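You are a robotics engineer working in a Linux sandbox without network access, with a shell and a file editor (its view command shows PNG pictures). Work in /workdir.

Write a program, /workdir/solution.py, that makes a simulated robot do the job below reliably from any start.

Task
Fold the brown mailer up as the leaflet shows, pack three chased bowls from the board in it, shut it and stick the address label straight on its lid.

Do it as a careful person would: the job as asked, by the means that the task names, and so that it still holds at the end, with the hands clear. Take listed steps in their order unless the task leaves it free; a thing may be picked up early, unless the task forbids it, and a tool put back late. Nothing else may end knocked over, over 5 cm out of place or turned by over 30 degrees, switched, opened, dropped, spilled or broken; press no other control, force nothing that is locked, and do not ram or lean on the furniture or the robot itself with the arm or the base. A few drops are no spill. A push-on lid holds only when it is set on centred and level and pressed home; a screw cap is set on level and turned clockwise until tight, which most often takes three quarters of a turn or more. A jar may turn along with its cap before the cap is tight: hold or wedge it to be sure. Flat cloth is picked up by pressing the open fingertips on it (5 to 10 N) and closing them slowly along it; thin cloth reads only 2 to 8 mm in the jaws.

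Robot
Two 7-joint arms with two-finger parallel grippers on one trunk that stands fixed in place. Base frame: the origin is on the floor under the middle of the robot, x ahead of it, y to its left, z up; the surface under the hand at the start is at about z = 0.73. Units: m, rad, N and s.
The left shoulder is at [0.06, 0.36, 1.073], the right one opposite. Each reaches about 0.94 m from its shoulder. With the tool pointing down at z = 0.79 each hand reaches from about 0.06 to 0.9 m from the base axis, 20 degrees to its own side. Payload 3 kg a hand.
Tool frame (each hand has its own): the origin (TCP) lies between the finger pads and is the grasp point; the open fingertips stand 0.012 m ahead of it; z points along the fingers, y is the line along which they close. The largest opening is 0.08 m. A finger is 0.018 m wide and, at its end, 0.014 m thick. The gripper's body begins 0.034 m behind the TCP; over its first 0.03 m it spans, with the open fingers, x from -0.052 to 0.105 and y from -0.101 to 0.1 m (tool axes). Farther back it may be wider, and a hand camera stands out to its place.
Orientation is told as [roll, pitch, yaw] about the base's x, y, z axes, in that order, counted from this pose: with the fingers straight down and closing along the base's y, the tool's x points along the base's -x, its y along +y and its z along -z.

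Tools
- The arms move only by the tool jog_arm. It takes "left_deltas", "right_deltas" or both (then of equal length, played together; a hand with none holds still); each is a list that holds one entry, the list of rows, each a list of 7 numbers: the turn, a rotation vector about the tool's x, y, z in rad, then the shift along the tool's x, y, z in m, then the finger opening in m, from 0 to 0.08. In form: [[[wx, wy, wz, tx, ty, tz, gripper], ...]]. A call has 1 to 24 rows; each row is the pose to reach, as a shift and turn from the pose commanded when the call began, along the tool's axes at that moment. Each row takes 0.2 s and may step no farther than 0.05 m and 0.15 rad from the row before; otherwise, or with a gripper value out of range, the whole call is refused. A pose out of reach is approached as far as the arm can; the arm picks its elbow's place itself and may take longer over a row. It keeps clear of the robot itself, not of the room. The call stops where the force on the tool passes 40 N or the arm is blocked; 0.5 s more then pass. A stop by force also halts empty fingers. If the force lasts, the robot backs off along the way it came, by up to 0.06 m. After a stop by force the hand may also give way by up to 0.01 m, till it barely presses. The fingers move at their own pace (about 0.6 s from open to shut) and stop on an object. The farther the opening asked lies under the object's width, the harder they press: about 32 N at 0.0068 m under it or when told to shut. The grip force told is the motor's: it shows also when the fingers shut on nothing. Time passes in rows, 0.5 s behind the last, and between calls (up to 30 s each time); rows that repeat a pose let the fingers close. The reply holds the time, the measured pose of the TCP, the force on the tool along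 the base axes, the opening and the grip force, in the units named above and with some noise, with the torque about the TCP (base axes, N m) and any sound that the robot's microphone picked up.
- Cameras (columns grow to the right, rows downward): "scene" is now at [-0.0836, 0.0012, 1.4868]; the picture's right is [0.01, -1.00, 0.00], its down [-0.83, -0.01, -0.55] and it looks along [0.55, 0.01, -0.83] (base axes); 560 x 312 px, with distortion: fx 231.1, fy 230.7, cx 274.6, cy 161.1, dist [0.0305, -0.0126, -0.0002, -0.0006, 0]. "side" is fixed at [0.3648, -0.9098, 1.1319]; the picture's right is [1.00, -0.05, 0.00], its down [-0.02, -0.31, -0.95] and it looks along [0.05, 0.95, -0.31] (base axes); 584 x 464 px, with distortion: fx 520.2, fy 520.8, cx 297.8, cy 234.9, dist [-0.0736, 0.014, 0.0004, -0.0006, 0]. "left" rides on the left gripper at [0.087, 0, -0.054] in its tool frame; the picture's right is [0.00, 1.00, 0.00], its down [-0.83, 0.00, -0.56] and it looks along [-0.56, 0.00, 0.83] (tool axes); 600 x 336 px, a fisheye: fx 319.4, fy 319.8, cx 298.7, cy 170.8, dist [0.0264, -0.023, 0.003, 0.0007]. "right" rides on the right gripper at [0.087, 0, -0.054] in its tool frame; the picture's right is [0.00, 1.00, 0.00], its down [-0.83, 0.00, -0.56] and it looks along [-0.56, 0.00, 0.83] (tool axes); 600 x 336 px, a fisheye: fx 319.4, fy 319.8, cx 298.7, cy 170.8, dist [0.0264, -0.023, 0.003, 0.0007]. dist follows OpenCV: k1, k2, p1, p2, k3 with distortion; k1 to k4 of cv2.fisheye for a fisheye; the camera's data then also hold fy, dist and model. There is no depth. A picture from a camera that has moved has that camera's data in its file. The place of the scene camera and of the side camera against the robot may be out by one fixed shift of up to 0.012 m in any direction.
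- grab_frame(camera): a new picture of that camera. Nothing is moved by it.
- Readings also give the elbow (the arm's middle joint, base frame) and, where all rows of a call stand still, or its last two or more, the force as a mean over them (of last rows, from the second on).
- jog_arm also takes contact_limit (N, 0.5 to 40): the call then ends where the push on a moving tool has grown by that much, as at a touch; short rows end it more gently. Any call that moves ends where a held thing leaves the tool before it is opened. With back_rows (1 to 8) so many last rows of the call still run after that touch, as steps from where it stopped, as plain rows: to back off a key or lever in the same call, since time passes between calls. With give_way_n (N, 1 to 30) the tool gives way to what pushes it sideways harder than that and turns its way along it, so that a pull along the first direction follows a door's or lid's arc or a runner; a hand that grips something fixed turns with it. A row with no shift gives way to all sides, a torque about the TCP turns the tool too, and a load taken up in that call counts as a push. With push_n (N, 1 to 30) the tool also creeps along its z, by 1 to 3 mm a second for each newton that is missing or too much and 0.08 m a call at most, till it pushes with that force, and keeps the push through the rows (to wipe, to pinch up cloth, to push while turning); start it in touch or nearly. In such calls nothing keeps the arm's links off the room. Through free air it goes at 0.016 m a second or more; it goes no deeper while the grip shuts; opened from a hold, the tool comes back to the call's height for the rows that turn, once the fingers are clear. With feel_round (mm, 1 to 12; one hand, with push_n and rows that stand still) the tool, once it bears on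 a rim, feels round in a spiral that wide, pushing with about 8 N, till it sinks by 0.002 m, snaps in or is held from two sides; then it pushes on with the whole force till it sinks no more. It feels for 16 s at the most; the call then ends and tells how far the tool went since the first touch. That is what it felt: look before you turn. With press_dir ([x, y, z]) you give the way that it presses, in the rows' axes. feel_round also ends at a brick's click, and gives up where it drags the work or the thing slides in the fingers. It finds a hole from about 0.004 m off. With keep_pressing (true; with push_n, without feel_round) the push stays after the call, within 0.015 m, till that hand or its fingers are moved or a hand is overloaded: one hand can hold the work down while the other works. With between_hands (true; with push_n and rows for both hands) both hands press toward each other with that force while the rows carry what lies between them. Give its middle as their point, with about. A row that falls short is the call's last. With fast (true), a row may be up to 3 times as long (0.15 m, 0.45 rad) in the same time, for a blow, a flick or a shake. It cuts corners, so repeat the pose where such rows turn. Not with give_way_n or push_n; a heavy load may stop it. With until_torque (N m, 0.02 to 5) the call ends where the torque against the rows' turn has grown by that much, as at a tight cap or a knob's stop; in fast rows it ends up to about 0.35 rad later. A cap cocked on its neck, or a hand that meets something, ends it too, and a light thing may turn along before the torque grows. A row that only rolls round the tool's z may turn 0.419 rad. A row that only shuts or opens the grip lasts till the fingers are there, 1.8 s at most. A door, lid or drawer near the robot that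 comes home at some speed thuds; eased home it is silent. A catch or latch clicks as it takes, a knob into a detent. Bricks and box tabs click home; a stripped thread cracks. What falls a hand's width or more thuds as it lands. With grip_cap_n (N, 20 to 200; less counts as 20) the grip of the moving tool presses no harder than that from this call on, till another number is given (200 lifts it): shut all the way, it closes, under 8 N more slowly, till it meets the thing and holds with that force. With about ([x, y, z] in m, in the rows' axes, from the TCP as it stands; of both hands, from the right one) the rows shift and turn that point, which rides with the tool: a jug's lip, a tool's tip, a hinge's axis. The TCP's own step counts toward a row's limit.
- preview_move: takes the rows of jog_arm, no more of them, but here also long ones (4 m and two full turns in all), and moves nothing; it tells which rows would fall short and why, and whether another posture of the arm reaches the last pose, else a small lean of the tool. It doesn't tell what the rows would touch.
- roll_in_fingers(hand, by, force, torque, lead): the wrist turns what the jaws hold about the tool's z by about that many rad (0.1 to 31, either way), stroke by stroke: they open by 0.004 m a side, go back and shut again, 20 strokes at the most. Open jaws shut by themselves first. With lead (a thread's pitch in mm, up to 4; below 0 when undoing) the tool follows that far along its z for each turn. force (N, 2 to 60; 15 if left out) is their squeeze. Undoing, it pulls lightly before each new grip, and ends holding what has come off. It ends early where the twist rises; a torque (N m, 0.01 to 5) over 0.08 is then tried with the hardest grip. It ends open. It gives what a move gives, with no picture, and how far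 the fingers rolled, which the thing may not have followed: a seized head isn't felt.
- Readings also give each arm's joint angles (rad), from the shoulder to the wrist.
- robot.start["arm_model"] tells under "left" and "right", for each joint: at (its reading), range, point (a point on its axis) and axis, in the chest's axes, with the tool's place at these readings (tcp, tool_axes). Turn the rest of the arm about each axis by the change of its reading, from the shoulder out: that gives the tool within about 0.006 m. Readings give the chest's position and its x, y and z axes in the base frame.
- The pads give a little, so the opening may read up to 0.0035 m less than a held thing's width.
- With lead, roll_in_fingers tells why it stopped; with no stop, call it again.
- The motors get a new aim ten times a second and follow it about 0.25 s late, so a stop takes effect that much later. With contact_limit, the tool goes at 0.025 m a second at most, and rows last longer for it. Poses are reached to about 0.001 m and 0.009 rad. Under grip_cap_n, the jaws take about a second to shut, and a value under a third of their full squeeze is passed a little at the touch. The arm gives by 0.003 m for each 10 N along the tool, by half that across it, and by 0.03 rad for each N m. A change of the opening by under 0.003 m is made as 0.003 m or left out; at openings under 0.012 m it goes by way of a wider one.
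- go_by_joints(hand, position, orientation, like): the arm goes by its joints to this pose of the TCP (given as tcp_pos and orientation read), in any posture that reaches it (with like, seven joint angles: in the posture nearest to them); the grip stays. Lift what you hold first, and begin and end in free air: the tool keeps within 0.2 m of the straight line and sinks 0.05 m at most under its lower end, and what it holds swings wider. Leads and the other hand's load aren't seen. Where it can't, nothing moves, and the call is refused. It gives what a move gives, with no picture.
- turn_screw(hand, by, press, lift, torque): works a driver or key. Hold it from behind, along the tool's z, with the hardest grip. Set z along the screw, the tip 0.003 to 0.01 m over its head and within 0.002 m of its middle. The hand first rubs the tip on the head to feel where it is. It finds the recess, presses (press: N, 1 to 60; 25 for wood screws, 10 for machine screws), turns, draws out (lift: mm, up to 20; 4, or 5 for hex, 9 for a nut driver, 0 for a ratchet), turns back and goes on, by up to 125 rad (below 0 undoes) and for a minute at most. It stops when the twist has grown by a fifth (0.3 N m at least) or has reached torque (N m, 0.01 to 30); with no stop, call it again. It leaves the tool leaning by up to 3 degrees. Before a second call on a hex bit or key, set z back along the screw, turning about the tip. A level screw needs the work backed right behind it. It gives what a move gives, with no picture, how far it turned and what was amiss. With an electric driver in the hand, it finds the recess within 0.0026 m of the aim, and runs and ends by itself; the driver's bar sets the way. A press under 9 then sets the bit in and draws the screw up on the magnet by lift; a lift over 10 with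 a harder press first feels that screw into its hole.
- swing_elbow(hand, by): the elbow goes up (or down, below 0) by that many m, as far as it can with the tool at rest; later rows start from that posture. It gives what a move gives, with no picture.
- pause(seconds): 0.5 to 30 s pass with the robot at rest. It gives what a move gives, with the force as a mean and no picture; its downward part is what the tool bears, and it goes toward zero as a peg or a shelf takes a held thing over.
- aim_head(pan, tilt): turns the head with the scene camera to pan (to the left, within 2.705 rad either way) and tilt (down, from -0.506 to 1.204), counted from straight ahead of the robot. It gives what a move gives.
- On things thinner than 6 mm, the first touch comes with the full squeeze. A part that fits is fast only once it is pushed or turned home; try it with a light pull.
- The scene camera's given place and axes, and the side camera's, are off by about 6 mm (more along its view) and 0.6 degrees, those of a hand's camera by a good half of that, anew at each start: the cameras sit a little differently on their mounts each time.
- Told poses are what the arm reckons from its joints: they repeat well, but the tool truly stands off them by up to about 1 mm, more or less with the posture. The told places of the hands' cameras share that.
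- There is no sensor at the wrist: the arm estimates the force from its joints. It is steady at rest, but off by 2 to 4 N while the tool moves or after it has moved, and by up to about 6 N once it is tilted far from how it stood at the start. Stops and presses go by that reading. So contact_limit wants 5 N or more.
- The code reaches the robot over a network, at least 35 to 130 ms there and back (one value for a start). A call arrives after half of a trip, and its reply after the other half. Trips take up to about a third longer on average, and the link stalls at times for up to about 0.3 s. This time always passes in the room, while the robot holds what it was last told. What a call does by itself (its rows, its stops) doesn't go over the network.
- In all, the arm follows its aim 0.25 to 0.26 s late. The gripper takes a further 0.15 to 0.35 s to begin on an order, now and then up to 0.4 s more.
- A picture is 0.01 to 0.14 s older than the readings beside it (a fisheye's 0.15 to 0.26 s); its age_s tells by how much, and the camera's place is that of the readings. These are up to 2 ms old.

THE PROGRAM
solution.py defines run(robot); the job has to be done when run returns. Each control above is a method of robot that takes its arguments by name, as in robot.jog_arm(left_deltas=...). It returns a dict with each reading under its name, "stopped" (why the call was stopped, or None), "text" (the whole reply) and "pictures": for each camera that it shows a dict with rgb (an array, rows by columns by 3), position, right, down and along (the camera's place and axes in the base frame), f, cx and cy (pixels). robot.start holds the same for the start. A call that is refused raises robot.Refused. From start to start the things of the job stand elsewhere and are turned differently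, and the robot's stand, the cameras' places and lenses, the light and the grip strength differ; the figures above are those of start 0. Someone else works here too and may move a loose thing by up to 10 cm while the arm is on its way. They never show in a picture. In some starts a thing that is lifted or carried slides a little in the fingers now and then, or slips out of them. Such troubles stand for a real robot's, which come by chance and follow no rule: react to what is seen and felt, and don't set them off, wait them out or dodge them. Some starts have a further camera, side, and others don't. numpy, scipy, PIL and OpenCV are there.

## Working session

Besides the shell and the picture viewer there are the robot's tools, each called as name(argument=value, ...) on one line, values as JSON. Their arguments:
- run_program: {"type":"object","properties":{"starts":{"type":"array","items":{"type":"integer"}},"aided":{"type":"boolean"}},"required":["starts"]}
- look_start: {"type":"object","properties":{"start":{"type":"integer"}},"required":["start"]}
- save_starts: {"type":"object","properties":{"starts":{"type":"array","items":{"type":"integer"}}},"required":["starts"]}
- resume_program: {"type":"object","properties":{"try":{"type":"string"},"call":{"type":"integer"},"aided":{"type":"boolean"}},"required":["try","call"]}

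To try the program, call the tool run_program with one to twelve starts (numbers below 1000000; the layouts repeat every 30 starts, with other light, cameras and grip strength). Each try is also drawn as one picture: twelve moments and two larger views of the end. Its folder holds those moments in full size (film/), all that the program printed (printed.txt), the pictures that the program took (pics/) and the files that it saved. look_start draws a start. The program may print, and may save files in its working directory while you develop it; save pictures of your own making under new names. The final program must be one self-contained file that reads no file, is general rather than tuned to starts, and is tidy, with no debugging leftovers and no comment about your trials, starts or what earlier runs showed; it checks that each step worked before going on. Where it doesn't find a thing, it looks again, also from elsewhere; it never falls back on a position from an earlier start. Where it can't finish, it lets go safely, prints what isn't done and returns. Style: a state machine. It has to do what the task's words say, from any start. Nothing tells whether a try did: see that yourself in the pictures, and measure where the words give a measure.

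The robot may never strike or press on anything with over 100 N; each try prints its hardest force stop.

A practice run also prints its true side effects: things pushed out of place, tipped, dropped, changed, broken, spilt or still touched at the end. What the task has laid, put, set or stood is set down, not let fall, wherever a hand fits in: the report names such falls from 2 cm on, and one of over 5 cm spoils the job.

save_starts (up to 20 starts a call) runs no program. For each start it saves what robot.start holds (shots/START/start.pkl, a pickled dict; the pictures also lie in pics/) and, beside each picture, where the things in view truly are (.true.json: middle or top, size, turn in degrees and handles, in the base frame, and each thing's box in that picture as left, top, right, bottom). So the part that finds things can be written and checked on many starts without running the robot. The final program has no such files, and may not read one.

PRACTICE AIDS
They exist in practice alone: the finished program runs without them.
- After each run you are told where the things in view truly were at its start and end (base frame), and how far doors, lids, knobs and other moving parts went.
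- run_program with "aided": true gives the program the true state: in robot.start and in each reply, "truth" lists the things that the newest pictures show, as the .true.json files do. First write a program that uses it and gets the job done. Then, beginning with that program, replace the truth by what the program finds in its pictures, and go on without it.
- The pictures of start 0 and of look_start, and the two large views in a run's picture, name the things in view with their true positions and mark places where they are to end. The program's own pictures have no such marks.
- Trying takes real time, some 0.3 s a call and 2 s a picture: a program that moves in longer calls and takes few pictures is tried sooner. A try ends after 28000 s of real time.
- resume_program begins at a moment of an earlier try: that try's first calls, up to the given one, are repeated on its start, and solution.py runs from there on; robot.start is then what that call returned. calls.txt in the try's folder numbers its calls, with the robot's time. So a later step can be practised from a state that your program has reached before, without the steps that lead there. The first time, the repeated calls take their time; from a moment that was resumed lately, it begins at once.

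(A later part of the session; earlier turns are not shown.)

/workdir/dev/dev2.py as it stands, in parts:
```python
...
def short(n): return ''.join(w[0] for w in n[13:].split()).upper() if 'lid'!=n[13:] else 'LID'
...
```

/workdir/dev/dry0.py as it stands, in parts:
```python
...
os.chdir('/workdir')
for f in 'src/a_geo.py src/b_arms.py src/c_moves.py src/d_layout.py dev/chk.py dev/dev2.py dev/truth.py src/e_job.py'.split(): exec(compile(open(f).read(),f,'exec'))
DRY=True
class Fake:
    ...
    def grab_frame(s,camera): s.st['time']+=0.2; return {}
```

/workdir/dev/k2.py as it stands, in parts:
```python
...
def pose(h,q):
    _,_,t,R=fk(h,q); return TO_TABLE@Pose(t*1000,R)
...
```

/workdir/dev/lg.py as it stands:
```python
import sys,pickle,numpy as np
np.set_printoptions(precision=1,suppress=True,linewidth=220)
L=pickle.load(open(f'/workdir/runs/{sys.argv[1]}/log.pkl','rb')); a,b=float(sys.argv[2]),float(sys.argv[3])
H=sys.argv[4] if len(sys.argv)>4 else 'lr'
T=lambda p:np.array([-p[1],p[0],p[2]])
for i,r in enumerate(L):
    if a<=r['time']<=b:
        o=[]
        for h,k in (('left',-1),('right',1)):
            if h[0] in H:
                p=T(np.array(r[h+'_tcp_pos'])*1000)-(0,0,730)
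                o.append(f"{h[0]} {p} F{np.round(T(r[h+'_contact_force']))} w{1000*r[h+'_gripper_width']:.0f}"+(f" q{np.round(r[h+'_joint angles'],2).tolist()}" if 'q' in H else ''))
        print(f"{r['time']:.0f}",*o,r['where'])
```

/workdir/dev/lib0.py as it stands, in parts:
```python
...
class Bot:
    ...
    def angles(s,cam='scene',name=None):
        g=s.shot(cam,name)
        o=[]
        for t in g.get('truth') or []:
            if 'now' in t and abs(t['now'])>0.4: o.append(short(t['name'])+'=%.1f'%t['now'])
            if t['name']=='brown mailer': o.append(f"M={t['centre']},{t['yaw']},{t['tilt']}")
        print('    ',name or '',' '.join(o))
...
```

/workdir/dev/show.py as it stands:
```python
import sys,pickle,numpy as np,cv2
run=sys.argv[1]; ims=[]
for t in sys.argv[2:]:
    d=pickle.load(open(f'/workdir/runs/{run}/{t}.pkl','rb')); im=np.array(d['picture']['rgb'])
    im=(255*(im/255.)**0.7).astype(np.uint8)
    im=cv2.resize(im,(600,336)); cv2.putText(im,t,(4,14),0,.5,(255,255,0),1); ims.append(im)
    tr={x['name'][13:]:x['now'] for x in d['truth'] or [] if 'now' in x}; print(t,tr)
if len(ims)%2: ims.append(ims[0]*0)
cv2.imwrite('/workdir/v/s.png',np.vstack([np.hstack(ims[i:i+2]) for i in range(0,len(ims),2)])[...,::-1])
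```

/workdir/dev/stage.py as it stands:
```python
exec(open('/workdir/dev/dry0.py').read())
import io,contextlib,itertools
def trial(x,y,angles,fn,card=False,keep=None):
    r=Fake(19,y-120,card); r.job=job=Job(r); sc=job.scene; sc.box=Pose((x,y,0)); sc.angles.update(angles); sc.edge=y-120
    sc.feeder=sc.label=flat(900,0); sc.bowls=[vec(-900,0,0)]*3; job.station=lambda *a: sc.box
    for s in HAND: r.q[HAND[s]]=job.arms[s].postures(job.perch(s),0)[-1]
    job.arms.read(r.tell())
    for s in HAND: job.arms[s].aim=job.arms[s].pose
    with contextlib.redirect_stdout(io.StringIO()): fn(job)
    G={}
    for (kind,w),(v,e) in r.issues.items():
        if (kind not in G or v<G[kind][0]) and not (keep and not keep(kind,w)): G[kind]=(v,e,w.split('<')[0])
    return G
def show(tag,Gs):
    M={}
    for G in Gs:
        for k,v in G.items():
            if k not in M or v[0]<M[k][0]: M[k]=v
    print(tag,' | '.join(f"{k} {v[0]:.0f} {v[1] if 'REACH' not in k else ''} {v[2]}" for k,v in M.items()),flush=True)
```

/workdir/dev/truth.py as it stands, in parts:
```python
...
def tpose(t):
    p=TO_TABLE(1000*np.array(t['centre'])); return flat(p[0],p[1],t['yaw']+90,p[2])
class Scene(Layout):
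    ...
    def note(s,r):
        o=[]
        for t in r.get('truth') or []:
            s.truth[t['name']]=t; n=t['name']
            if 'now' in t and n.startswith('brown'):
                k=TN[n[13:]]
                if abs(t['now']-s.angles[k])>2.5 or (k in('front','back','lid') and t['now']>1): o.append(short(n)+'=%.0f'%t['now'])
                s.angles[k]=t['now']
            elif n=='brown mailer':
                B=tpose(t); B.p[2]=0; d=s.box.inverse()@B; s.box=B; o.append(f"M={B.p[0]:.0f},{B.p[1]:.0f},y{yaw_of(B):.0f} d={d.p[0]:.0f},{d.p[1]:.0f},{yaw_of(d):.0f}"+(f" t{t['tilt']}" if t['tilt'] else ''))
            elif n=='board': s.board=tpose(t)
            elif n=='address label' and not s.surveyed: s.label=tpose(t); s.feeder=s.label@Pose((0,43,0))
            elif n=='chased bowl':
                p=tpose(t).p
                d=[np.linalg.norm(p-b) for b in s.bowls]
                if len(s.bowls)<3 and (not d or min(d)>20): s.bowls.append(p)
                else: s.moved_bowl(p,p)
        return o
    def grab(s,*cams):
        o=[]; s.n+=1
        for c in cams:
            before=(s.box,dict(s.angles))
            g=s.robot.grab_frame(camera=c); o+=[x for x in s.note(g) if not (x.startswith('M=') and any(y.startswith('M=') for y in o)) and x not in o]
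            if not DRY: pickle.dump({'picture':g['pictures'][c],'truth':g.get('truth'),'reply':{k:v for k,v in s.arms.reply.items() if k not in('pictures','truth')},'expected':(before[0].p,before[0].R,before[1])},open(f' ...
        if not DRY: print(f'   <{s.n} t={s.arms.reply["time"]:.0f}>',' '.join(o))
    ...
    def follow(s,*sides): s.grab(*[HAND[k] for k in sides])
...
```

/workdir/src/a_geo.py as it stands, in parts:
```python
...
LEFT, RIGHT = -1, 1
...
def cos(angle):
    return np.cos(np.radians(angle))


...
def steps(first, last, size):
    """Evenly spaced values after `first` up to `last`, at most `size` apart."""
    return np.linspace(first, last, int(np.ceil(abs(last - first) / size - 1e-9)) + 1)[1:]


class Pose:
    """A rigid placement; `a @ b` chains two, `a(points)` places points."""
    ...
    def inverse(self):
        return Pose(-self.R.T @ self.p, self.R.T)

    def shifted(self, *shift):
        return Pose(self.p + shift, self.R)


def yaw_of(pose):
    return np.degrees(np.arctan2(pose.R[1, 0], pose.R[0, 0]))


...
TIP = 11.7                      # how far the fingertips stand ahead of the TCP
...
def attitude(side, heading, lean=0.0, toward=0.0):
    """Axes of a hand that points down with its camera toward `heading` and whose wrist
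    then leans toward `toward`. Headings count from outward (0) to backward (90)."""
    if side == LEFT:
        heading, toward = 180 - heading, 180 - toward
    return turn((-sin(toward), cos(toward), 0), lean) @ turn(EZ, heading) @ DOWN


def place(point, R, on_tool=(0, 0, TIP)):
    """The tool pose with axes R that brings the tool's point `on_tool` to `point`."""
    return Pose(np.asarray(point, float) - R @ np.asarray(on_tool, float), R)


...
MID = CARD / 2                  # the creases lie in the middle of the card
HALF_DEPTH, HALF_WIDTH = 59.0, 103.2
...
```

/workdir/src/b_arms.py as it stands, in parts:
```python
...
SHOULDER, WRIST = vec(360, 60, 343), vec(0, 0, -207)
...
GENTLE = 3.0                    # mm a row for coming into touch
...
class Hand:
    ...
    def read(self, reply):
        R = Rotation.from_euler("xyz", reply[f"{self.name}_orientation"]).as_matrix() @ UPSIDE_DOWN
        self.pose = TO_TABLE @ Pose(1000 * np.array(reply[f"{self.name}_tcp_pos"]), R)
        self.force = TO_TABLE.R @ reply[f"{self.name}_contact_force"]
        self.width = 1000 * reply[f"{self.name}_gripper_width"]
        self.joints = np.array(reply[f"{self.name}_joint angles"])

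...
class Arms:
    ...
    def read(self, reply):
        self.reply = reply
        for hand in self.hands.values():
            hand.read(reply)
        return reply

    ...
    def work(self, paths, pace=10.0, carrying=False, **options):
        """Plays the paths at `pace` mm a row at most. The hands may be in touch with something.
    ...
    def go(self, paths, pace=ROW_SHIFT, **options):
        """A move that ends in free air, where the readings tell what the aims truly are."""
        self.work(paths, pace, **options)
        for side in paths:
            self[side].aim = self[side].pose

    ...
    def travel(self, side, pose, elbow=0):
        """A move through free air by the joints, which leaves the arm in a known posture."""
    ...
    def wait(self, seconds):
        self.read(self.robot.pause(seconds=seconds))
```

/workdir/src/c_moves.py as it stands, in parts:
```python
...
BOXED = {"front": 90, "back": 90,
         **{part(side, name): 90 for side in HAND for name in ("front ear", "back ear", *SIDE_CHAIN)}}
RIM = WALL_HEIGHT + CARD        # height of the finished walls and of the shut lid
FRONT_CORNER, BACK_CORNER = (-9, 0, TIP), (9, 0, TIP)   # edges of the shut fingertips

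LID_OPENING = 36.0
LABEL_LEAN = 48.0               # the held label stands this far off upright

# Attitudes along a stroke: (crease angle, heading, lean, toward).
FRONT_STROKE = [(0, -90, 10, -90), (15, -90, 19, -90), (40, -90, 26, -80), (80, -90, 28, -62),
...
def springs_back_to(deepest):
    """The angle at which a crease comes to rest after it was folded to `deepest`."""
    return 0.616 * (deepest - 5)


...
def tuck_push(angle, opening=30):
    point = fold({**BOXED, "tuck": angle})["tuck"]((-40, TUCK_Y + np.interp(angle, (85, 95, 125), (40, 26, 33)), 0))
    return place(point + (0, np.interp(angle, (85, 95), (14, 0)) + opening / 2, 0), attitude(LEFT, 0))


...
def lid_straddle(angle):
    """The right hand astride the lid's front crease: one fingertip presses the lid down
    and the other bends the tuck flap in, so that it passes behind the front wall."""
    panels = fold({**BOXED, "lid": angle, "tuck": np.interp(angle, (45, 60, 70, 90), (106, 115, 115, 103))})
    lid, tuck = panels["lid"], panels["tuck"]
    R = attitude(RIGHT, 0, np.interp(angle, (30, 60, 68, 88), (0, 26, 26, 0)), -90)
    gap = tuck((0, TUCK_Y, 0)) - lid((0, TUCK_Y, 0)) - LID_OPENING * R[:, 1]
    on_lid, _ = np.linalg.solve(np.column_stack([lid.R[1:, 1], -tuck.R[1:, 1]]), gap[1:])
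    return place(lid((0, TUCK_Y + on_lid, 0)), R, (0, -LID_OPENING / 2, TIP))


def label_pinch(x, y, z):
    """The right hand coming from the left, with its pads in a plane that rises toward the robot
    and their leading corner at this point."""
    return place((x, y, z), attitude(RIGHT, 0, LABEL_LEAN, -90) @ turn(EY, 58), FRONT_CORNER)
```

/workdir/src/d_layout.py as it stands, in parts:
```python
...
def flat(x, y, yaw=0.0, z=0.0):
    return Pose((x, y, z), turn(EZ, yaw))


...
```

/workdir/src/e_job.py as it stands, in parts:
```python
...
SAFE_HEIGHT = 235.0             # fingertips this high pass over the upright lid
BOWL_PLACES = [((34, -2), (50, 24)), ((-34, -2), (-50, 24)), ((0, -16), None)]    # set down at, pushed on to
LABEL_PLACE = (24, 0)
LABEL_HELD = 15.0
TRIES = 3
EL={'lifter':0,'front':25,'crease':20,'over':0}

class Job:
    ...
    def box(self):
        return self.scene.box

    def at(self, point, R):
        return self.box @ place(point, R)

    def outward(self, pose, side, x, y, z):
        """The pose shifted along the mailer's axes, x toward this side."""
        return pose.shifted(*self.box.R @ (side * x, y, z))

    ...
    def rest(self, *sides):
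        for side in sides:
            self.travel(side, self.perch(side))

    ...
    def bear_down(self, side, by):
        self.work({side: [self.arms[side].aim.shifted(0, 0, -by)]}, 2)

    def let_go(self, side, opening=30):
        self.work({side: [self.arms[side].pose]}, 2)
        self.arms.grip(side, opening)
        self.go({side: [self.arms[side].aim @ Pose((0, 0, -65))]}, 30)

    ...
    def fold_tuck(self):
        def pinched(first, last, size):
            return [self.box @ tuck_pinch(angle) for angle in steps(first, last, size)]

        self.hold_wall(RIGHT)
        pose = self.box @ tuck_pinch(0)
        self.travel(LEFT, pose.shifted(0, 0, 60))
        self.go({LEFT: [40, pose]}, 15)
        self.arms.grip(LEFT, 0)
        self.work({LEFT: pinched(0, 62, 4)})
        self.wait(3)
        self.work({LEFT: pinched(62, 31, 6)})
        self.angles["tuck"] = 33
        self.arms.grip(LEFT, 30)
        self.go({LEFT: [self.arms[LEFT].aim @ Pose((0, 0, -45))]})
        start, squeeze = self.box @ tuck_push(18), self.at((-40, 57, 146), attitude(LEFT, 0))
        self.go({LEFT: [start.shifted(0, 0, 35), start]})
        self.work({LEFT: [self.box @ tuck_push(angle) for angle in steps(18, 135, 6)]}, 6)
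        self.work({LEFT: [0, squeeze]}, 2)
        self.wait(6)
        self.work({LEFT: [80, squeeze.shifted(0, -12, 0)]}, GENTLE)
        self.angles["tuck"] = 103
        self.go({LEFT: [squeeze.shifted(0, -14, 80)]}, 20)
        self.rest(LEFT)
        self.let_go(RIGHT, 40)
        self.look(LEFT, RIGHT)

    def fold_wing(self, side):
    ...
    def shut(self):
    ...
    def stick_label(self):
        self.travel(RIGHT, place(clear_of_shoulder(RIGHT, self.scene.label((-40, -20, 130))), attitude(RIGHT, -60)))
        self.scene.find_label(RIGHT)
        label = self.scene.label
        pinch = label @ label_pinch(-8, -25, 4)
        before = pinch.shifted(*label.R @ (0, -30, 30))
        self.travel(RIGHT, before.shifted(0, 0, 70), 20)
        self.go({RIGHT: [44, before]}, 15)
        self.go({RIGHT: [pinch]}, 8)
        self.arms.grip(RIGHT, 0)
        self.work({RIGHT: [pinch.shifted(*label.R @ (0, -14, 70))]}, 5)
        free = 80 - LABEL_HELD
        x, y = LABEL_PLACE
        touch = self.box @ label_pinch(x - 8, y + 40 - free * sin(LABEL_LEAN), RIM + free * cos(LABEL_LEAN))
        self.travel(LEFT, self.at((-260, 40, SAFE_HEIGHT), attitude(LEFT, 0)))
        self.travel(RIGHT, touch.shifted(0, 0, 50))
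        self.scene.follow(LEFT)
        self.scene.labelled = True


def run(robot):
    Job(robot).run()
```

resume_program(try="058_start19", call=374, aided=true)

```text
start 19: the program ran to its end; ended at 704 s after 22 calls; force stops 0; side effects: none; picture: runs/059_start19/film.png
truly, at the start (base frame, m): brown mailer middle [0.546, 0.001, 0.731], turned -90.0 degrees; chased bowl middle [0.619, 0.35, 0.751], turned -71.0 degrees; brown mailer inside top [0.55, 0.001, 0.733], turned -90.0 degrees; chased bowl middle [0.529, 0.318, 0.751], turned -71.0 degrees; chased bowl middle [0.709, 0.381, 0.751], turned -71.0 degrees; address label middle [0.528, -0.323, 0.805], turned -92.0 degrees; brown mailer right front ear middle [0.462, -0.125, 0.731], turned to -0.0 degrees (shut 90.0, open 0.0); brown mailer front wall middle [0.461, 0.001, 0.731], turned to 0.0 degrees (shut 90.0, open 0.0); brown mailer right outer wall middle [0.546, -0.129, 0.731], turned to -0.0 degrees (shut 90.0, open 0.0); brown mailer right wall top middle [0.546, -0.159, 0.731], turned to 0.0 degrees (shut 90.0, open 0.0); brown mailer right inner wall middle [0.546, -0.188, 0.731], turned to 0.0 degrees (shut 90.0, open 0.0); brown mailer right back ear middle [0.631, -0.125, 0.731], turned to 0.0 degrees (shut 90.0, open 0.0); brown mailer back wall middle [0.632, 0.001, 0.731], turned to -0.0 degrees (shut 90.0, open 0.0); brown mailer left front ear middle [0.462, 0.127, 0.731], turned to -0.0 degrees (shut 90.0, open 0.0); brown mailer left outer wall middle [0.546, 0.131, 0.731], turned to -0.0 degrees (shut 90.0, open 0.0); board middle [0.619, 0.35, 0.735], turned -71.0 degrees
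truly, at the end (base frame, m): brown mailer middle [0.507, 0.004, 0.731], turned -89.0 degrees; chased bowl middle [0.532, -0.041, 0.744], turned -65.0 degrees; brown mailer inside top [0.511, 0.004, 0.733], turned -89.0 degrees; chased bowl middle [0.531, 0.052, 0.744], turned -80.0 degrees; chased bowl middle [0.495, 0.002, 0.744], turned -70.0 degrees; address label middle [0.528, -0.323, 0.805], turned -92.0 degrees; brown mailer left wall top middle [0.505, 0.104, 0.785], turned to 90.1 degrees (shut 90.0, open 0.0); brown mailer right wall top middle [0.51, -0.096, 0.784], turned to 91.6 degrees (shut 90.0, open 0.0); brown mailer left front ear middle [0.472, 0.103, 0.757], turned to 89.5 degrees (shut 90.0, open 0.0); brown mailer right front ear middle [0.476, -0.097, 0.757], turned to 89.5 degrees (shut 90.0, open 0.0); brown mailer left lid wing middle [0.505, 0.096, 0.762], turned to 88.8 degrees (shut 90.0, open 0.0); brown mailer left outer wall middle [0.505, 0.107, 0.758], turned to 89.5 degrees (shut 90.0, open 0.0); brown mailer right lid wing middle [0.509, -0.089, 0.762], turned to 88.8 degrees (shut 90.0, open 0.0); brown mailer left inner wall middle [0.505, 0.1, 0.758], turned to 89.1 degrees (shut 90.0, open 0.0); brown mailer right outer wall middle [0.51, -0.1, 0.758], turned to 89.5 degrees (shut 90.0, open 0.0); brown mailer right inner wall middle [0.51, -0.093, 0.758], turned to 87.6 degrees (shut 90.0, open 0.0)
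truly, parts that move: brown mailer right front ear turns from 90 (shut) to 0 (open) degrees: -0 at the start, -67.9 to 145.4 on the way, 89.5 at the end; brown mailer front wall turns from 90 (shut) to 0 (open) degrees: 0 at the start, 0 to 159.2 on the way, 89.6 at the end; brown mailer right outer wall turns from 90 (shut) to 0 (open) degrees: -0 at the start, -0 to 90.5 on the way, 89.5 at the end; brown mailer right wall top turns from 90 (shut) to 0 (open) degrees: 0 at the start, 0 to 99.1 on the way, 91.6 at the end; brown mailer right inner wall turns from 90 (shut) to 0 (open) degrees: 0 at the start, 0 to 108.6 on the way, 87.6 at the end; brown mailer right back ear turns from 90 (shut) to 0 (open) degrees: 0 at the start, -29.2 to 136.7 on the way, 89.5 at the end; brown mailer back wall turns from 90 (shut) to 0 (open) degrees: -0 at the start, -0 to 148.5 on the way, 91.4 at the end; brown mailer left front ear turns from 90 (shut) to 0 (open) degrees: -0 at the start, -67.9 to 147.2 on the way, 89.5 at the end
   <1 t=672> M=-4,508,y1 d=0,0,0
{'base': 0, 'front': 90, 'back': 90, 'lid': 0, 'tuck': 103, 'left front ear': 90, 'left back ear': 90, 'left wing': 86, 'left outer': 90, 'left top': 90, 'left inner': 89, 'right front ear': 90, 'right back ear': 90, 'right wing': 88, 'right outer': 90, 'right top': 92, 'right inner': 90}
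[18] t=681 r tip=[ -3.9 488.1 115.5] e=[-0.3  0.1  1.2] F=[ 3.  -0.3  6.8] w=36.2
   <2 t=681> M=-4,501,y1 d=-0,-7,0 TF=118 LID=38 FW=90 BW=92
[24] t=683 r tip=[ -3.9 479.5  90.2] e=[-0.4 -0.5  0.7] F=[ 2.1 -1.4  6. ] w=36.3
   <3 t=683> M=-4,501,y1 d=0,0,0 TF=126 LID=55 FW=90 BW=92
[28] t=684 r tip=[ -3.6 476.8  76.9] e=[-0.2  0.   0.9] F=[ 1.4 -0.7  3.3] w=36.4
   <4 t=684> M=-4,503,y1 d=0,2,0 LID=66 FW=90 BW=92
[99] t=687 r tip=[ -4.1 469.7  62.5] e=[-0.8  0.6  6.3] F=[ 4.8 -4.4 15. ] w=41.6
   <5 t=687> M=-4,505,y1 d=0,2,0 TF=110 LID=83 FW=90 BW=90
[] t=689 r tip=[ -3.3 469.   52. ] e=[0.  0.2 2.8] F=[ 3.6 -3.5  9. ] w=36.1
[] t=694 r tip=[ -3.  469.8  55.8] e=[ 0.2  1.1 -0.4] F=[ 2.5 -0.5 -0.7] w=36.4
   <6 t=698> M=-4,507,y1 d=0,2,0
   <7 t=704> M=-4,507,y1 d=0,0,0
```

```bash
cd /workdir; python3 dev/show.py 059_start19 p05_left p06_left p06_right p07_left | cut -c1-10; python3 - <<'E'
import pickle
for t in ('p06_left','p06_right','p07_left'):
    d=pickle.load(open(f'/workdir/runs/059_start19/{t}.pkl','rb'))
    print([(x['name'][13:],x.get('now'),x['centre'][2]) for x in d['truth'] if 'centre' in x and any(k in x['name'] for k in('lid','tuck'))])
E
```

```text
p05_left {
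p06_left {
p06_right 
p07_left {
[('left lid wing', 88.8, 0.762), ('right lid wing', 88.8, 0.762)]
[('left lid wing', 88.8, 0.762), ('right lid wing', 88.8, 0.762)]
[('left lid wing', 88.8, 0.762), ('right lid wing', 88.8, 0.762)]
```

View /workdir/v/s.png

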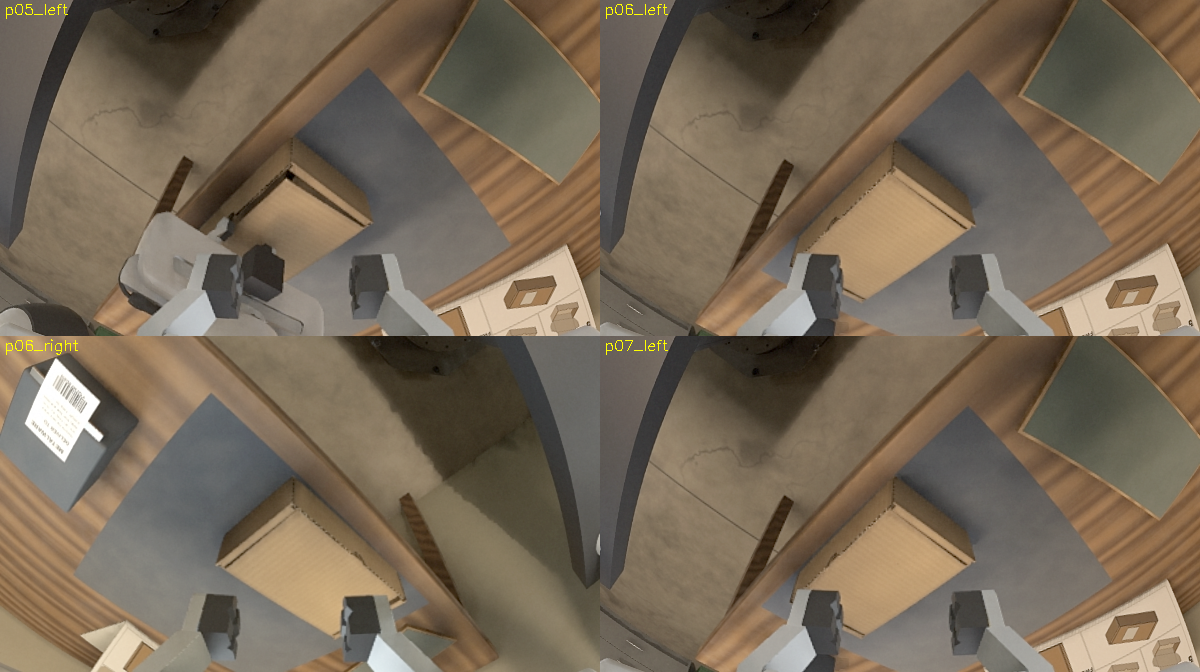

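```bash
cd /workdir; python3 - <<'E'
s=open('src/c_moves.py').read()
s=s.replace("(45, 60, 70, 90), (106, 115, 115, 103)","(45, 60, 69, 76), (106, 115, 115, 104)")
s=s.rstrip('\n')+'''


def label_lowered(height):
    """The pinch when the label's far edge lies in its place on the lid and the pads are `height` above it."""
    x, y = LABEL_PLACE
    return label_pinch(x - 8, y + 40 - np.sqrt(LABEL_FREE ** 2 - min(height, LABEL_TOUCH) ** 2) + 1.5 * (height < LABEL_TOUCH), RIM + height)
'''
s=s.replace("LID_OPENING = 36.0\n","LID_OPENING = 36.0\nLABEL_PLACE = (24, 0)\nLABEL_FREE = 65.0               # so much of the held label stands out of the fingers\n")
s=s.replace("# the held label stands this far off upright\n","# the held label stands this far off upright\nLABEL_TOUCH = LABEL_FREE * cos(LABEL_LEAN)\n")
open('src/c_moves.py','w').write(s)
s=open('src/e_job.py').read()
s=s.replace("LABEL_PLACE = (24, 0)\nLABEL_HELD = 15.0\n","")
s=s.replace("[((34, -2), (50, 24)), ((-34, -2), (-50, 24)), ((0, -16), None)]","[((34, -2), (56, 26)), ((-34, -2), (-56, 26)), ((0, -11), None)]")
a=s.index("        free = 80 - LABEL_HELD"); b=s.index("def run(robot)")
s=s[:a]+'''        self.scene.follow(RIGHT)
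        self.travel(LEFT, self.at((-230, 130, 200), attitude(LEFT, 25)))
        self.travel(RIGHT, self.box @ label_lowered(LABEL_TOUCH + 40))
        self.scene.follow(LEFT, RIGHT)
        self.go({RIGHT: [self.box @ label_lowered(LABEL_TOUCH + 6)]}, 10)
        self.scene.follow(LEFT)
        self.work({RIGHT: [self.box @ label_lowered(height) for height in steps(LABEL_TOUCH + 6, 13, 3)]}, GENTLE)
        self.wait(1)
        self.scene.follow(LEFT, RIGHT)
        low = self.arms[RIGHT].aim
        self.work({RIGHT: [8, low @ Pose((0, -4, 0))]}, GENTLE)
        self.wait(1)
        self.scene.follow(LEFT)
        self.go({RIGHT: [self.outward(self.arms[RIGHT].aim, RIGHT, 0, -30, 0)]}, GENTLE)
        self.scene.follow(LEFT)
        self.go({RIGHT: [self.outward(self.arms[RIGHT].aim, RIGHT, 0, -20, 70)]}, 15)
        self.scene.follow(LEFT, RIGHT)
        self.scene.labelled = True


'''+s[b:]
open('src/e_job.py','w').write(s)
s=open('dev/truth.py').read()
s=s.replace("            elif n=='chased bowl':","""            elif n=='address label':
                q=s.box.inverse()@tpose(t); o.append(f"L={q.p} y{yaw_of(q):.1f} t{t.get('tilt')}")
            elif n=='chased bowl':""")
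open('dev/truth.py','w').write(s)
E
cat > dev/r1.py <<'E'
def resumed(robot,**angles):
    job=Job(robot); sc=job.scene; sc.angles.update({**BOXED,**angles}); sc.edge=416.5
    sc.grab('left','right'); sc.surveyed=True
    return job,sc
def run(robot):
    job,sc=resumed(robot)
    job.shut(); job.stick_label()
E
dev/mk2 r1.py; python3 - <<'E'
exec(open('/workdir/dev/stage.py').read())
for h in (50,40,30,20,13):
    p=label_lowered(h); print(h,p(FRONT_CORNER),p((0,14,TIP)),p((0,-14,TIP)),p((0,102,-50)),p((0,-102,-50)),p(WRIST))
def f(j):
    j.scene.label=flat(323,528,-2,75); j.scene.feeder=j.scene.label@Pose((0,43,0)); j.stick_label()
show('label',[trial(x,y,{**BOXED,'tuck':103,'left wing':88,'right wing':88,'lid':90},f,True) for x in(0,) for y in (507,)])
E
```

```text
50 [ 16.   -8.3 106.2] [ 20.8 -23.3 100.9] [ 20.8  -4.6 121.7] [ -31.6 -106.5   57.4] [-31.6  30.  209. ] [-164.7 -100.1  188.9]
40 [16.  -9.7 96.2] [ 20.8 -24.8  90.9] [ 20.8  -6.  111.7] [ -31.6 -108.    47.4] [-31.6  28.5 199. ] [-164.7 -101.5  178.9]
30 [ 16.  -16.2  86.2] [ 20.8 -31.2  80.9] [ 20.8 -12.5 101.7] [ -31.6 -114.4   37.4] [-31.6  22.1 189. ] [-164.7 -108.   168.9]
20 [ 16.  -20.3  76.2] [ 20.8 -35.4  70.9] [ 20.8 -16.7  91.7] [ -31.6 -118.6   27.4] [-31.6  17.9 179. ] [-164.7 -112.1  158.9]
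13 [ 16.  -22.2  69.2] [ 20.8 -37.2  63.9] [ 20.8 -18.5  84.7] [ -31.6 -120.4   20.4] [-31.6  16.1 172. ] [-164.7 -114.   151.9]
label table right 3  stick_label:17 | card right -2 lid:block stick_label:24
```

```bash
cd /workdir; sed -i 's/steps(LABEL_TOUCH + 6, 13, 3)/steps(LABEL_TOUCH + 6, 16, 3)/' src/e_job.py; dev/mk2 r1.py
```

```text
(no output)
```

resume_program(try="058_start19", call=374, aided=true)

```text
start 19: the program ran to its end; ended at 736 s after 43 calls; force stops 0; side effects: none; picture: runs/060_start19/film.png
truly, at the start (base frame, m): brown mailer middle [0.546, 0.001, 0.731], turned -90.0 degrees; chased bowl middle [0.619, 0.35, 0.751], turned -71.0 degrees; brown mailer inside top [0.55, 0.001, 0.733], turned -90.0 degrees; chased bowl middle [0.529, 0.318, 0.751], turned -71.0 degrees; chased bowl middle [0.709, 0.381, 0.751], turned -71.0 degrees; address label middle [0.528, -0.323, 0.805], turned -92.0 degrees; brown mailer right front ear middle [0.462, -0.125, 0.731], turned to -0.0 degrees (shut 90.0, open 0.0); brown mailer front wall middle [0.461, 0.001, 0.731], turned to 0.0 degrees (shut 90.0, open 0.0); brown mailer right outer wall middle [0.546, -0.129, 0.731], turned to -0.0 degrees (shut 90.0, open 0.0); brown mailer right wall top middle [0.546, -0.159, 0.731], turned to 0.0 degrees (shut 90.0, open 0.0); brown mailer right inner wall middle [0.546, -0.188, 0.731], turned to 0.0 degrees (shut 90.0, open 0.0); brown mailer right back ear middle [0.631, -0.125, 0.731], turned to 0.0 degrees (shut 90.0, open 0.0); brown mailer back wall middle [0.632, 0.001, 0.731], turned to -0.0 degrees (shut 90.0, open 0.0); brown mailer left front ear middle [0.462, 0.127, 0.731], turned to -0.0 degrees (shut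 90.0, open 0.0); brown mailer left outer wall middle [0.546, 0.131, 0.731], turned to -0.0 degrees (shut 90.0, open 0.0); board middle [0.619, 0.35, 0.735], turned -71.0 degrees
truly, at the end (base frame, m): brown mailer middle [0.507, 0.004, 0.731], turned -89.0 degrees; chased bowl middle [0.532, -0.041, 0.744], turned -65.0 degrees; brown mailer inside top [0.511, 0.004, 0.733], turned -89.0 degrees; chased bowl middle [0.531, 0.053, 0.744], turned -80.0 degrees; chased bowl middle [0.494, 0.002, 0.744], turned -70.0 degrees; address label middle [0.521, -0.02, 0.815], turned -89.0 degrees; brown mailer tuck flap middle [0.46, 0.003, 0.824], turned to 102.3 degrees (shut 90.0, open 0.0); brown mailer lid middle [0.517, 0.004, 0.815], turned to 56.3 degrees (shut 90.0, open 0.0); brown mailer front wall middle [0.448, 0.003, 0.758], turned to 89.6 degrees (shut 90.0, open 0.0); brown mailer right lid wing middle [0.507, -0.089, 0.8], turned to 88.1 degrees (shut 90.0, open 0.0); brown mailer left lid wing middle [0.503, 0.097, 0.8], turned to 87.7 degrees (shut 90.0, open 0.0); brown mailer right wall top middle [0.509, -0.096, 0.784], turned to 91.6 degrees (shut 90.0, open 0.0); brown mailer left wall top middle [0.505, 0.104, 0.785], turned to 90.1 degrees (shut 90.0, open 0.0); brown mailer right inner wall middle [0.509, -0.092, 0.758], turned to 87.6 degrees (shut 90.0, open 0.0); brown mailer right outer wall middle [0.51, -0.099, 0.758], turned to 89.5 degrees (shut 90.0, open 0.0); brown mailer left inner wall middle [0.505, 0.1, 0.758], turned to 89.1 degrees (shut 90.0, open 0.0)
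truly, parts that move: brown mailer right front ear turns from 90 (shut) to 0 (open) degrees: -0 at the start, -0 to -0 on the way, -0 at the end; brown mailer front wall turns from 90 (shut) to 0 (open) degrees: 0 at the start, 0 to 89.9 on the way, 89.6 at the end; brown mailer right outer wall turns from 90 (shut) to 0 (open) degrees: -0 at the start, -0 to 89.5 on the way, 89.5 at the end; brown mailer right wall top turns from 90 (shut) to 0 (open) degrees: 0 at the start, 0 to 91.7 on the way, 91.6 at the end; brown mailer right inner wall turns from 90 (shut) to 0 (open) degrees: 0 at the start, 0 to 87.6 on the way, 87.6 at the end; brown mailer right back ear turns from 90 (shut) to 0 (open) degrees: 0 at the start, 0 to 0 on the way, 0 at the end; brown mailer back wall turns from 90 (shut) to 0 (open) degrees: -0 at the start, -0 to 91.5 on the way, 91.4 at the end; brown mailer left front ear turns from 90 (shut) to 0 (open) degrees: -0 at the start, -0 to -0 on the way, -0 at the end
   <1 t=672> M=-4,508,y1 d=0,0,0
   <2 t=696> M=-4,507,y1 d=-0,-1,0 L=[327.3  15.3  75. ] y-3.0 t0 LID=91 FW=90
   <3 t=698> M=-4,507,y1 d=0,0,0 L=[327.3  15.3  75. ] y-3.0 t0 LID=91
   <4 t=713> M=-4,507,y1 d=0,0,0 L=[327.   -3.7 127. ] y-3.0 t46 LID=91
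   <5 t=720> M=-4,507,y1 d=0,0,0 L=[ 25.2  12.6 118. ] y0.0 t46 LID=91 FW=90 BW=91 L=[ 25.2  13.6 118. ] y0.0 t46
   <6 t=722> M=-4,507,y1 d=0,0,0 L=[25.2 12.6 84. ] y0.0 t46 LID=91 FW=90 BW=91
   <7 t=728> M=-4,507,y1 d=0,0,0 L=[24.1  7.6 68. ] y0.0 t10 LID=90 FW=90 BW=91
   <8 t=731> M=-4,507,y1 d=0,0,0 L=[24.1  6.6 69. ] y0.0 t20 LID=86 FW=90 BW=91
   <9 t=734> M=-4,507,y1 d=0,0,0 L=[24.1  4.6 58. ] y0.0 t2 FW=90 LID=86 BW=91
   <10 t=735> M=-4,507,y1 d=0,0,0 L=[24.2 13.6 85. ] y0.0 t32 LID=56 FW=90
```

```bash
cd /workdir; python3 dev/show.py 060_start19 p05_left p07_left p08_left p09_left p07_right p10_left >/dev/null; python3 dev/lg.py 060_start19 720 737 r
```

```text
720 r [  7.  488.8 148.9] F[ 2. -0.  3.] w0 stick_label:13
722 r [  7.5 488.8 115.1] F[-0.  0.  5.] w0 stick_label:15
726 r [  7. 475.  82.] F[ 0. -1.  5.] w0 stick_label:17
728 r [  7. 475.  82.] F[ 0. -1.  5.] w0 stick_label:18
729 r [  7.  477.6  84.5] F[ 1. -1.  3.] w9 stick_label:21
731 r [  7.1 477.6  84.8] F[ 2. -2.  5.] w9 stick_label:22
734 r [  7.8 447.9  84.9] F[1. 1. 4.] w9 stick_label:24
735 r [  8.1 427.7 154.7] F[-0.  0.  2.] w9 stick_label:26
```

View /workdir/v/s.png

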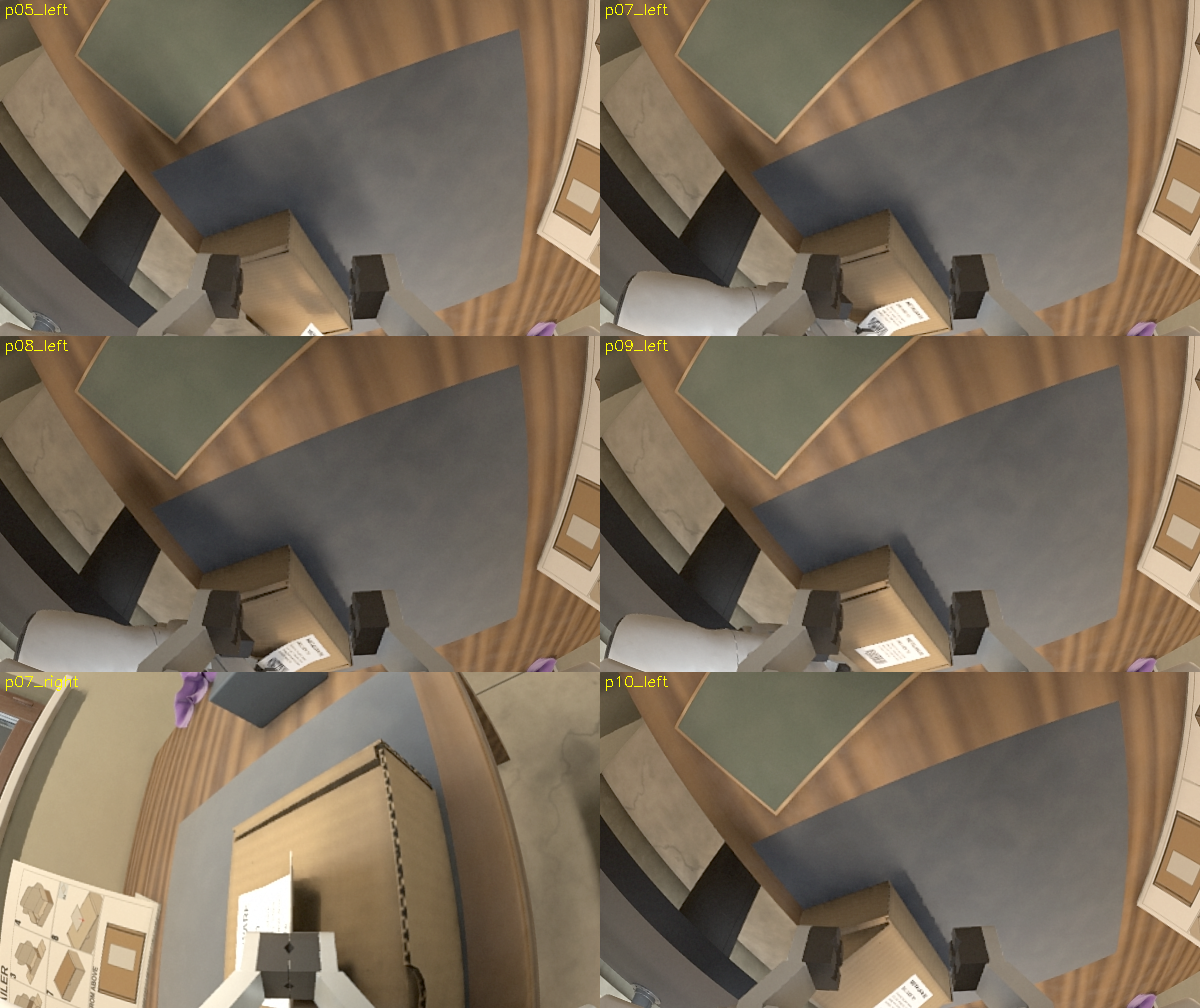

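```bash
cd /workdir; python3 dev/lg.py 060_start19 676 694 r; cat > dev/r2.py <<'E'
def resumed(robot,**angles):
    job=Job(robot); sc=job.scene; sc.angles.update({**BOXED,**angles}); sc.edge=416.5
    sc.grab('left','right'); sc.surveyed=True
    return job,sc
def tell(job,tag):
    g=job.arms.robot.grab_frame(camera='left'); job.scene.note(g); h=job.arms[RIGHT]
    print(tag,f"t={job.arms.reply['time']:.0f}",{short(t['name']):t['now'] for t in g['truth'] if 'now' in t and short(t['name']) in('LID','BW','FW','TF')},job.box.p,job.box.inverse()(h.pose((0,0,TIP))),h.force,'w%.0f'%h.width)
def run(robot):
    job,sc=resumed(robot); A=job.arms
    job.travel(LEFT, job.at((-230, 130, 200), attitude(LEFT, 25)))
    first=0; start=job.box@lid_straddle(0)
    job.travel(RIGHT, start.shifted(0, 0, 60))
    job.go({RIGHT: [LID_OPENING, start.shifted(0, 5, 25), start.shifted(0, 5, 3)]}, 8)
    B=job.box
    job.work({RIGHT: [B @ lid_straddle(angle) for angle in steps(first, 74, 2.5)]}, 6); tell(job,74)
    for a in (77,80,83,86,88,90):
        job.work({RIGHT: [B @ lid_straddle(a)]}, 6); tell(job,a)
    for k in range(4):
        job.bear_down(RIGHT,2.5); tell(job,'down')
    job.wait(2)
    for k in range(4):
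        job.bear_down(RIGHT,-3); tell(job,'up')
    job.go({RIGHT:[A[RIGHT].aim.shifted(0,0,50)]},12); tell(job,'free')
    for k in range(2): job.wait(25); tell(job,'wait')
    R=attitude(RIGHT,0); B=job.box
    job.go({RIGHT:[0,B@place((60,-85,100),R),B@place((60,-85,40),R)]},20)
    job.work({RIGHT:[B@place((60,-65,40),R)]},3); tell(job,'pushed')
    job.go({RIGHT:[B@place((60,-80,40),R),B@place((60,-80,100),R)]},20); tell(job,'left')
E
dev/mk2 r2.py
```

```text
677 r [ -3.5 558.4 177.1] F[ 2. -0.  2.] w36 shut:4
682 r [ -4.  476.8 109.3] F[ 1. -1.  6.] w36 shut:5
686 r [ -5.3 468.6  75. ] F[ 3. -5. 17.] w42 shut:5
687 r [ -3.8 468.4  63.6] F[ 3. -3. 10.] w36 bear_down:1<shut:6
690 r [ -3.8 468.4  63.6] F[ 3. -3. 10.] w36 shut:7
692 r [ -3.6 468.   67.4] F[ 2. -1.  0.] w36 shut:8
693 r [ -3.6 467.9 127.5] F[2. 0. 1.] w36 shut:10
```

resume_program(try="058_start19", call=374, aided=true)

```text
start 19: the program ran to its end; ended at 764 s after 48 calls; force stops 0; side effects: none; picture: runs/061_start19/film.png
truly, at the start (base frame, m): brown mailer middle [0.546, 0.001, 0.731], turned -90.0 degrees; chased bowl middle [0.619, 0.35, 0.751], turned -71.0 degrees; brown mailer inside top [0.55, 0.001, 0.733], turned -90.0 degrees; chased bowl middle [0.529, 0.318, 0.751], turned -71.0 degrees; chased bowl middle [0.709, 0.381, 0.751], turned -71.0 degrees; address label middle [0.528, -0.323, 0.805], turned -92.0 degrees; brown mailer right front ear middle [0.462, -0.125, 0.731], turned to -0.0 degrees (shut 90.0, open 0.0); brown mailer front wall middle [0.461, 0.001, 0.731], turned to 0.0 degrees (shut 90.0, open 0.0); brown mailer right outer wall middle [0.546, -0.129, 0.731], turned to -0.0 degrees (shut 90.0, open 0.0); brown mailer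 right wall top middle [0.546, -0.159, 0.731], turned to 0.0 degrees (shut 90.0, open 0.0); brown mailer right inner wall middle [0.546, -0.188, 0.731], turned to 0.0 degrees (shut 90.0, open 0.0); brown mailer right back ear middle [0.631, -0.125, 0.731], turned to 0.0 degrees (shut 90.0, open 0.0); brown mailer back wall middle [0.632, 0.001, 0.731], turned to -0.0 degrees (shut 90.0, open 0.0); brown mailer left front ear middle [0.462, 0.127, 0.731], turned to -0.0 degrees (shut 90.0, open 0.0); brown mailer left outer wall middle [0.546, 0.131, 0.731], turned to -0.0 degrees (shut 90.0, open 0.0); board middle [0.619, 0.35, 0.735], turned -71.0 degrees
truly, at the end (base frame, m): brown mailer middle [0.518, 0.006, 0.731], turned -87.0 degrees; chased bowl middle [0.543, -0.038, 0.744], turned -63.0 degrees; brown mailer inside top [0.522, 0.006, 0.733], turned -87.0 degrees; chased bowl middle [0.539, 0.055, 0.744], turned -78.0 degrees; chased bowl middle [0.505, 0.003, 0.744], turned -67.0 degrees; address label middle [0.528, -0.323, 0.805], turned -92.0 degrees; brown mailer tuck flap middle [0.471, 0.003, 0.823], turned to 102.2 degrees (shut 90.0, open 0.0); brown mailer right lid wing middle [0.521, -0.087, 0.799], turned to 88.1 degrees (shut 90.0, open 0.0); brown mailer front wall middle [0.459, 0.002, 0.758], turned to 89.6 degrees (shut 90.0, open 0.0); brown mailer right front ear middle [0.491, -0.096, 0.757], turned to 89.5 degrees (shut 90.0, open 0.0); brown mailer right wall top middle [0.524, -0.094, 0.784], turned to 91.7 degrees (shut 90.0, open 0.0); brown mailer lid middle [0.527, 0.006, 0.815], turned to 57.0 degrees (shut 90.0, open 0.0); brown mailer right inner wall middle [0.524, -0.09, 0.758], turned to 87.6 degrees (shut 90.0, open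 0.0); brown mailer right outer wall middle [0.524, -0.097, 0.758], turned to 89.5 degrees (shut 90.0, open 0.0); brown mailer left lid wing middle [0.51, 0.098, 0.799], turned to 87.7 degrees (shut 90.0, open 0.0); brown mailer back wall middle [0.577, 0.01, 0.758], turned to 91.2 degrees (shut 90.0, open 0.0)
truly, parts that move: brown mailer right front ear turns from 90 (shut) to 0 (open) degrees: -0 at the start, -0 to 89.5 on the way, 89.5 at the end; brown mailer front wall turns from 90 (shut) to 0 (open) degrees: 0 at the start, 0 to 89.9 on the way, 89.6 at the end; brown mailer right outer wall turns from 90 (shut) to 0 (open) degrees: -0 at the start, -0 to 89.5 on the way, 89.5 at the end; brown mailer right wall top turns from 90 (shut) to 0 (open) degrees: 0 at the start, 0 to 91.7 on the way, 91.7 at the end; brown mailer right inner wall turns from 90 (shut) to 0 (open) degrees: 0 at the start, 0 to 87.6 on the way, 87.6 at the end; brown mailer right back ear turns from 90 (shut) to 0 (open) degrees: 0 at the start, 0 to 0 on the way, 0 at the end; brown mailer back wall turns from 90 (shut) to 0 (open) degrees: -0 at the start, -0 to 91.5 on the way, 91.2 at the end; brown mailer left front ear turns from 90 (shut) to 0 (open) degrees: -0 at the start, -0 to -0 on the way, -0 at the end
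   <1 t=672> M=-4,508,y1 d=0,0,0
74 t=687 {'TF': 122.0, 'LID': 70.3, 'FW': 89.9, 'BW': 91.5} [ -4. 504.   0.] [  0.  -30.4  73.3] [ 1.5 -0.1  4.6] w36
77 t=688 {'TF': 119.9, 'LID': 73.4, 'FW': 89.9, 'BW': 91.5} [ -4. 505.   0.] [ -0.  -32.6  70.6] [0.4 0.1 5.1] w37
80 t=689 {'TF': 115.2, 'LID': 75.2, 'FW': 89.9, 'BW': 91.4} [ -5. 506.   0.] [  0.4 -34.   69. ] [ 0.8 -1.8  8.3] w38
83 t=690 {'TF': 111.0, 'LID': 77.3, 'FW': 89.9, 'BW': 91.2} [ -5. 507.   0.] [  0.5 -35.2  67.5] [ 2.6 -3.1 11.6] w39
86 t=691 {'TF': 107.7, 'LID': 79.9, 'FW': 89.9, 'BW': 90.9} [ -5. 507.   0.] [  0.6 -36.1  66. ] [ 2.8 -4.  12.6] w40
88 t=692 {'TF': 107.7, 'LID': 83.2, 'FW': 89.9, 'BW': 90.8} [ -5. 507.   0.] [  0.2 -36.6  62.8] [ 2.6 -1.9 11. ] w40
90 t=693 {'TF': 104.1, 'LID': 88.3, 'FW': 89.6, 'BW': 91.3} [ -4. 508.   0.] [  0.3 -39.1  56.4] [-0.  -0.6  3.9] w36
down t=694 {'TF': 102.0, 'LID': 90.5, 'FW': 89.5, 'BW': 91.3} [ -4. 508.   0.] [  0.3 -39.   53.7] [ 0.8 -0.7  4. ] w36
down t=695 {'TF': 101.9, 'LID': 91.5, 'FW': 89.5, 'BW': 91.4} [ -4. 508.   0.] [  0.2 -39.   52.2] [ 1.4 -1.4  5.7] w36
down t=696 {'TF': 101.8, 'LID': 91.5, 'FW': 89.5, 'BW': 91.4} [ -5. 509.   0.] [  0.9 -39.2  51.8] [ 2.8 -1.7 10.1] w36
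down t=697 {'TF': 101.9, 'LID': 91.5, 'FW': 89.5, 'BW': 91.4} [ -5. 509.   0.] [  0.9 -38.9  51.6] [ 5.  -4.7 15.5] w36
up t=701 {'TF': 102.2, 'LID': 91.5, 'FW': 89.5, 'BW': 91.4} [ -5. 509.   0.] [  0.9 -39.1  51.8] [ 0.6 -1.8  8.5] w36
up t=702 {'TF': 101.9, 'LID': 91.4, 'FW': 89.5, 'BW': 91.4} [ -5. 509.   0.] [  0.8 -39.3  52.4] [ 1.  -0.2  2.6] w36
up t=703 {'TF': 101.9, 'LID': 91.3, 'FW': 89.5, 'BW': 91.4} [ -5. 509.   0.] [  1.2 -39.3  54.7] [1.  0.2 0.1] w36
up t=704 {'LID': 91.3, 'TF': 101.9, 'FW': 89.5, 'BW': 91.4} [ -5. 509.   0.] [  1.2 -39.7  57.2] [ 1.1  0.3 -0.6] w36
free t=706 {'LID': 91.3, 'TF': 101.9, 'FW': 89.5, 'BW': 91.4} [ -5. 509.   0.] [  0.9 -39.5 108.1] [ 1.3 -0.  -0.3] w36
wait t=732 {'LID': 91.3, 'TF': 101.9, 'FW': 89.5, 'BW': 91.4} [ -5. 509.   0.] [  0.8 -39.6 107.7] [ 1.4  0.1 -0.2] w36
wait t=758 {'LID': 91.3, 'TF': 101.9, 'FW': 89.5, 'BW': 91.4} [ -5. 509.   0.] [  0.8 -39.6 107.7] [ 1.4  0.2 -0.2] w36
pushed t=762 {'TF': 101.9, 'FW': 89.6, 'LID': 82.7, 'BW': 91.2} [ -6. 518.   0.] [ 58.  -76.1  40.7] [ 2.2 -2.5  1.7] w0
left t=764 {'TF': 102.2, 'FW': 89.6, 'LID': 57.0, 'BW': 91.2} [ -6. 518.   0.] [ 57.5 -90.8 100.1] [ 1.2 -0.9  0.3] w0
```

```bash
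cd /workdir; python3 - <<'E'
s=open('src/e_job.py').read()
a=s.index("        start, squeeze = self.box @ tuck_push(18)"); b=s.index("        self.rest(LEFT)\n        self.let_go(RIGHT, 40)")
s=s[:a]+'''        opening = 3.5 + 23 * np.tan(np.radians(180 - TUCK_CREASE))
        start, squeeze = self.box @ tuck_push(18), self.at((-40, HALF_DEPTH + MID - opening / 2, 146), attitude(LEFT, 0))
        self.go({LEFT: [start.shifted(0, 0, 35), start]})
        self.work({LEFT: [self.box @ tuck_push(angle) for angle in steps(18, 125, 6)]}, 6)
        self.work({LEFT: [opening, squeeze]}, 2)
        self.wait(6)
        self.work({LEFT: [80, squeeze.shifted(0, -12, 0)]}, GENTLE)
        self.angles["tuck"] = springs_back_to(TUCK_CREASE)
        self.go({LEFT: [squeeze.shifted(0, -14, 80)]}, 20)
'''+s[b:]
s=s.replace("TRIES = 3\n","TUCK_CREASE = 137.0\nTRIES = 3\n")
open('src/e_job.py','w').write(s)
s=open('dev/r2.py').read()
s=s.replace("    job.travel(LEFT, job.at((-230","    job.fold_tuck(); job.fold_wing(LEFT); job.fold_wing(RIGHT); print(sc.angles['tuck'])\n    job.travel(LEFT, job.at((-230")
s=s.replace("""    job.work({RIGHT: [B @ lid_straddle(angle) for angle in steps(first, 74, 2.5)]}, 6); tell(job,74)
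    for a in (77,80,83,86,88,90):
        job.work({RIGHT: [B @ lid_straddle(a)]}, 6); tell(job,a)
    for k in range(4):
        job.bear_down(RIGHT,2.5); tell(job,'down')
    job.wait(2)
    for k in range(4):
        job.bear_down(RIGHT,-3); tell(job,'up')
""","""    for a in (30,50,60,65,70,76,83,90):
        job.work({RIGHT: [B @ lid_straddle(angle) for angle in steps(first, a, 2.5)]}, 6); tell(job,a); first=a
    job.bear_down(RIGHT,8); tell(job,'down')
    job.wait(2)
    job.bear_down(RIGHT,-8)
""").replace("for k in range(2): job.wait(25); tell(job,'wait')","")
open('dev/r2.py','w').write(s)
E
dev/mk2 r2.py; awk '$2>549 && $2<553' runs/058_start19/calls.txt
```

```text
309 550.9 s go_by_joints
310 551.0 s grab_frame
```

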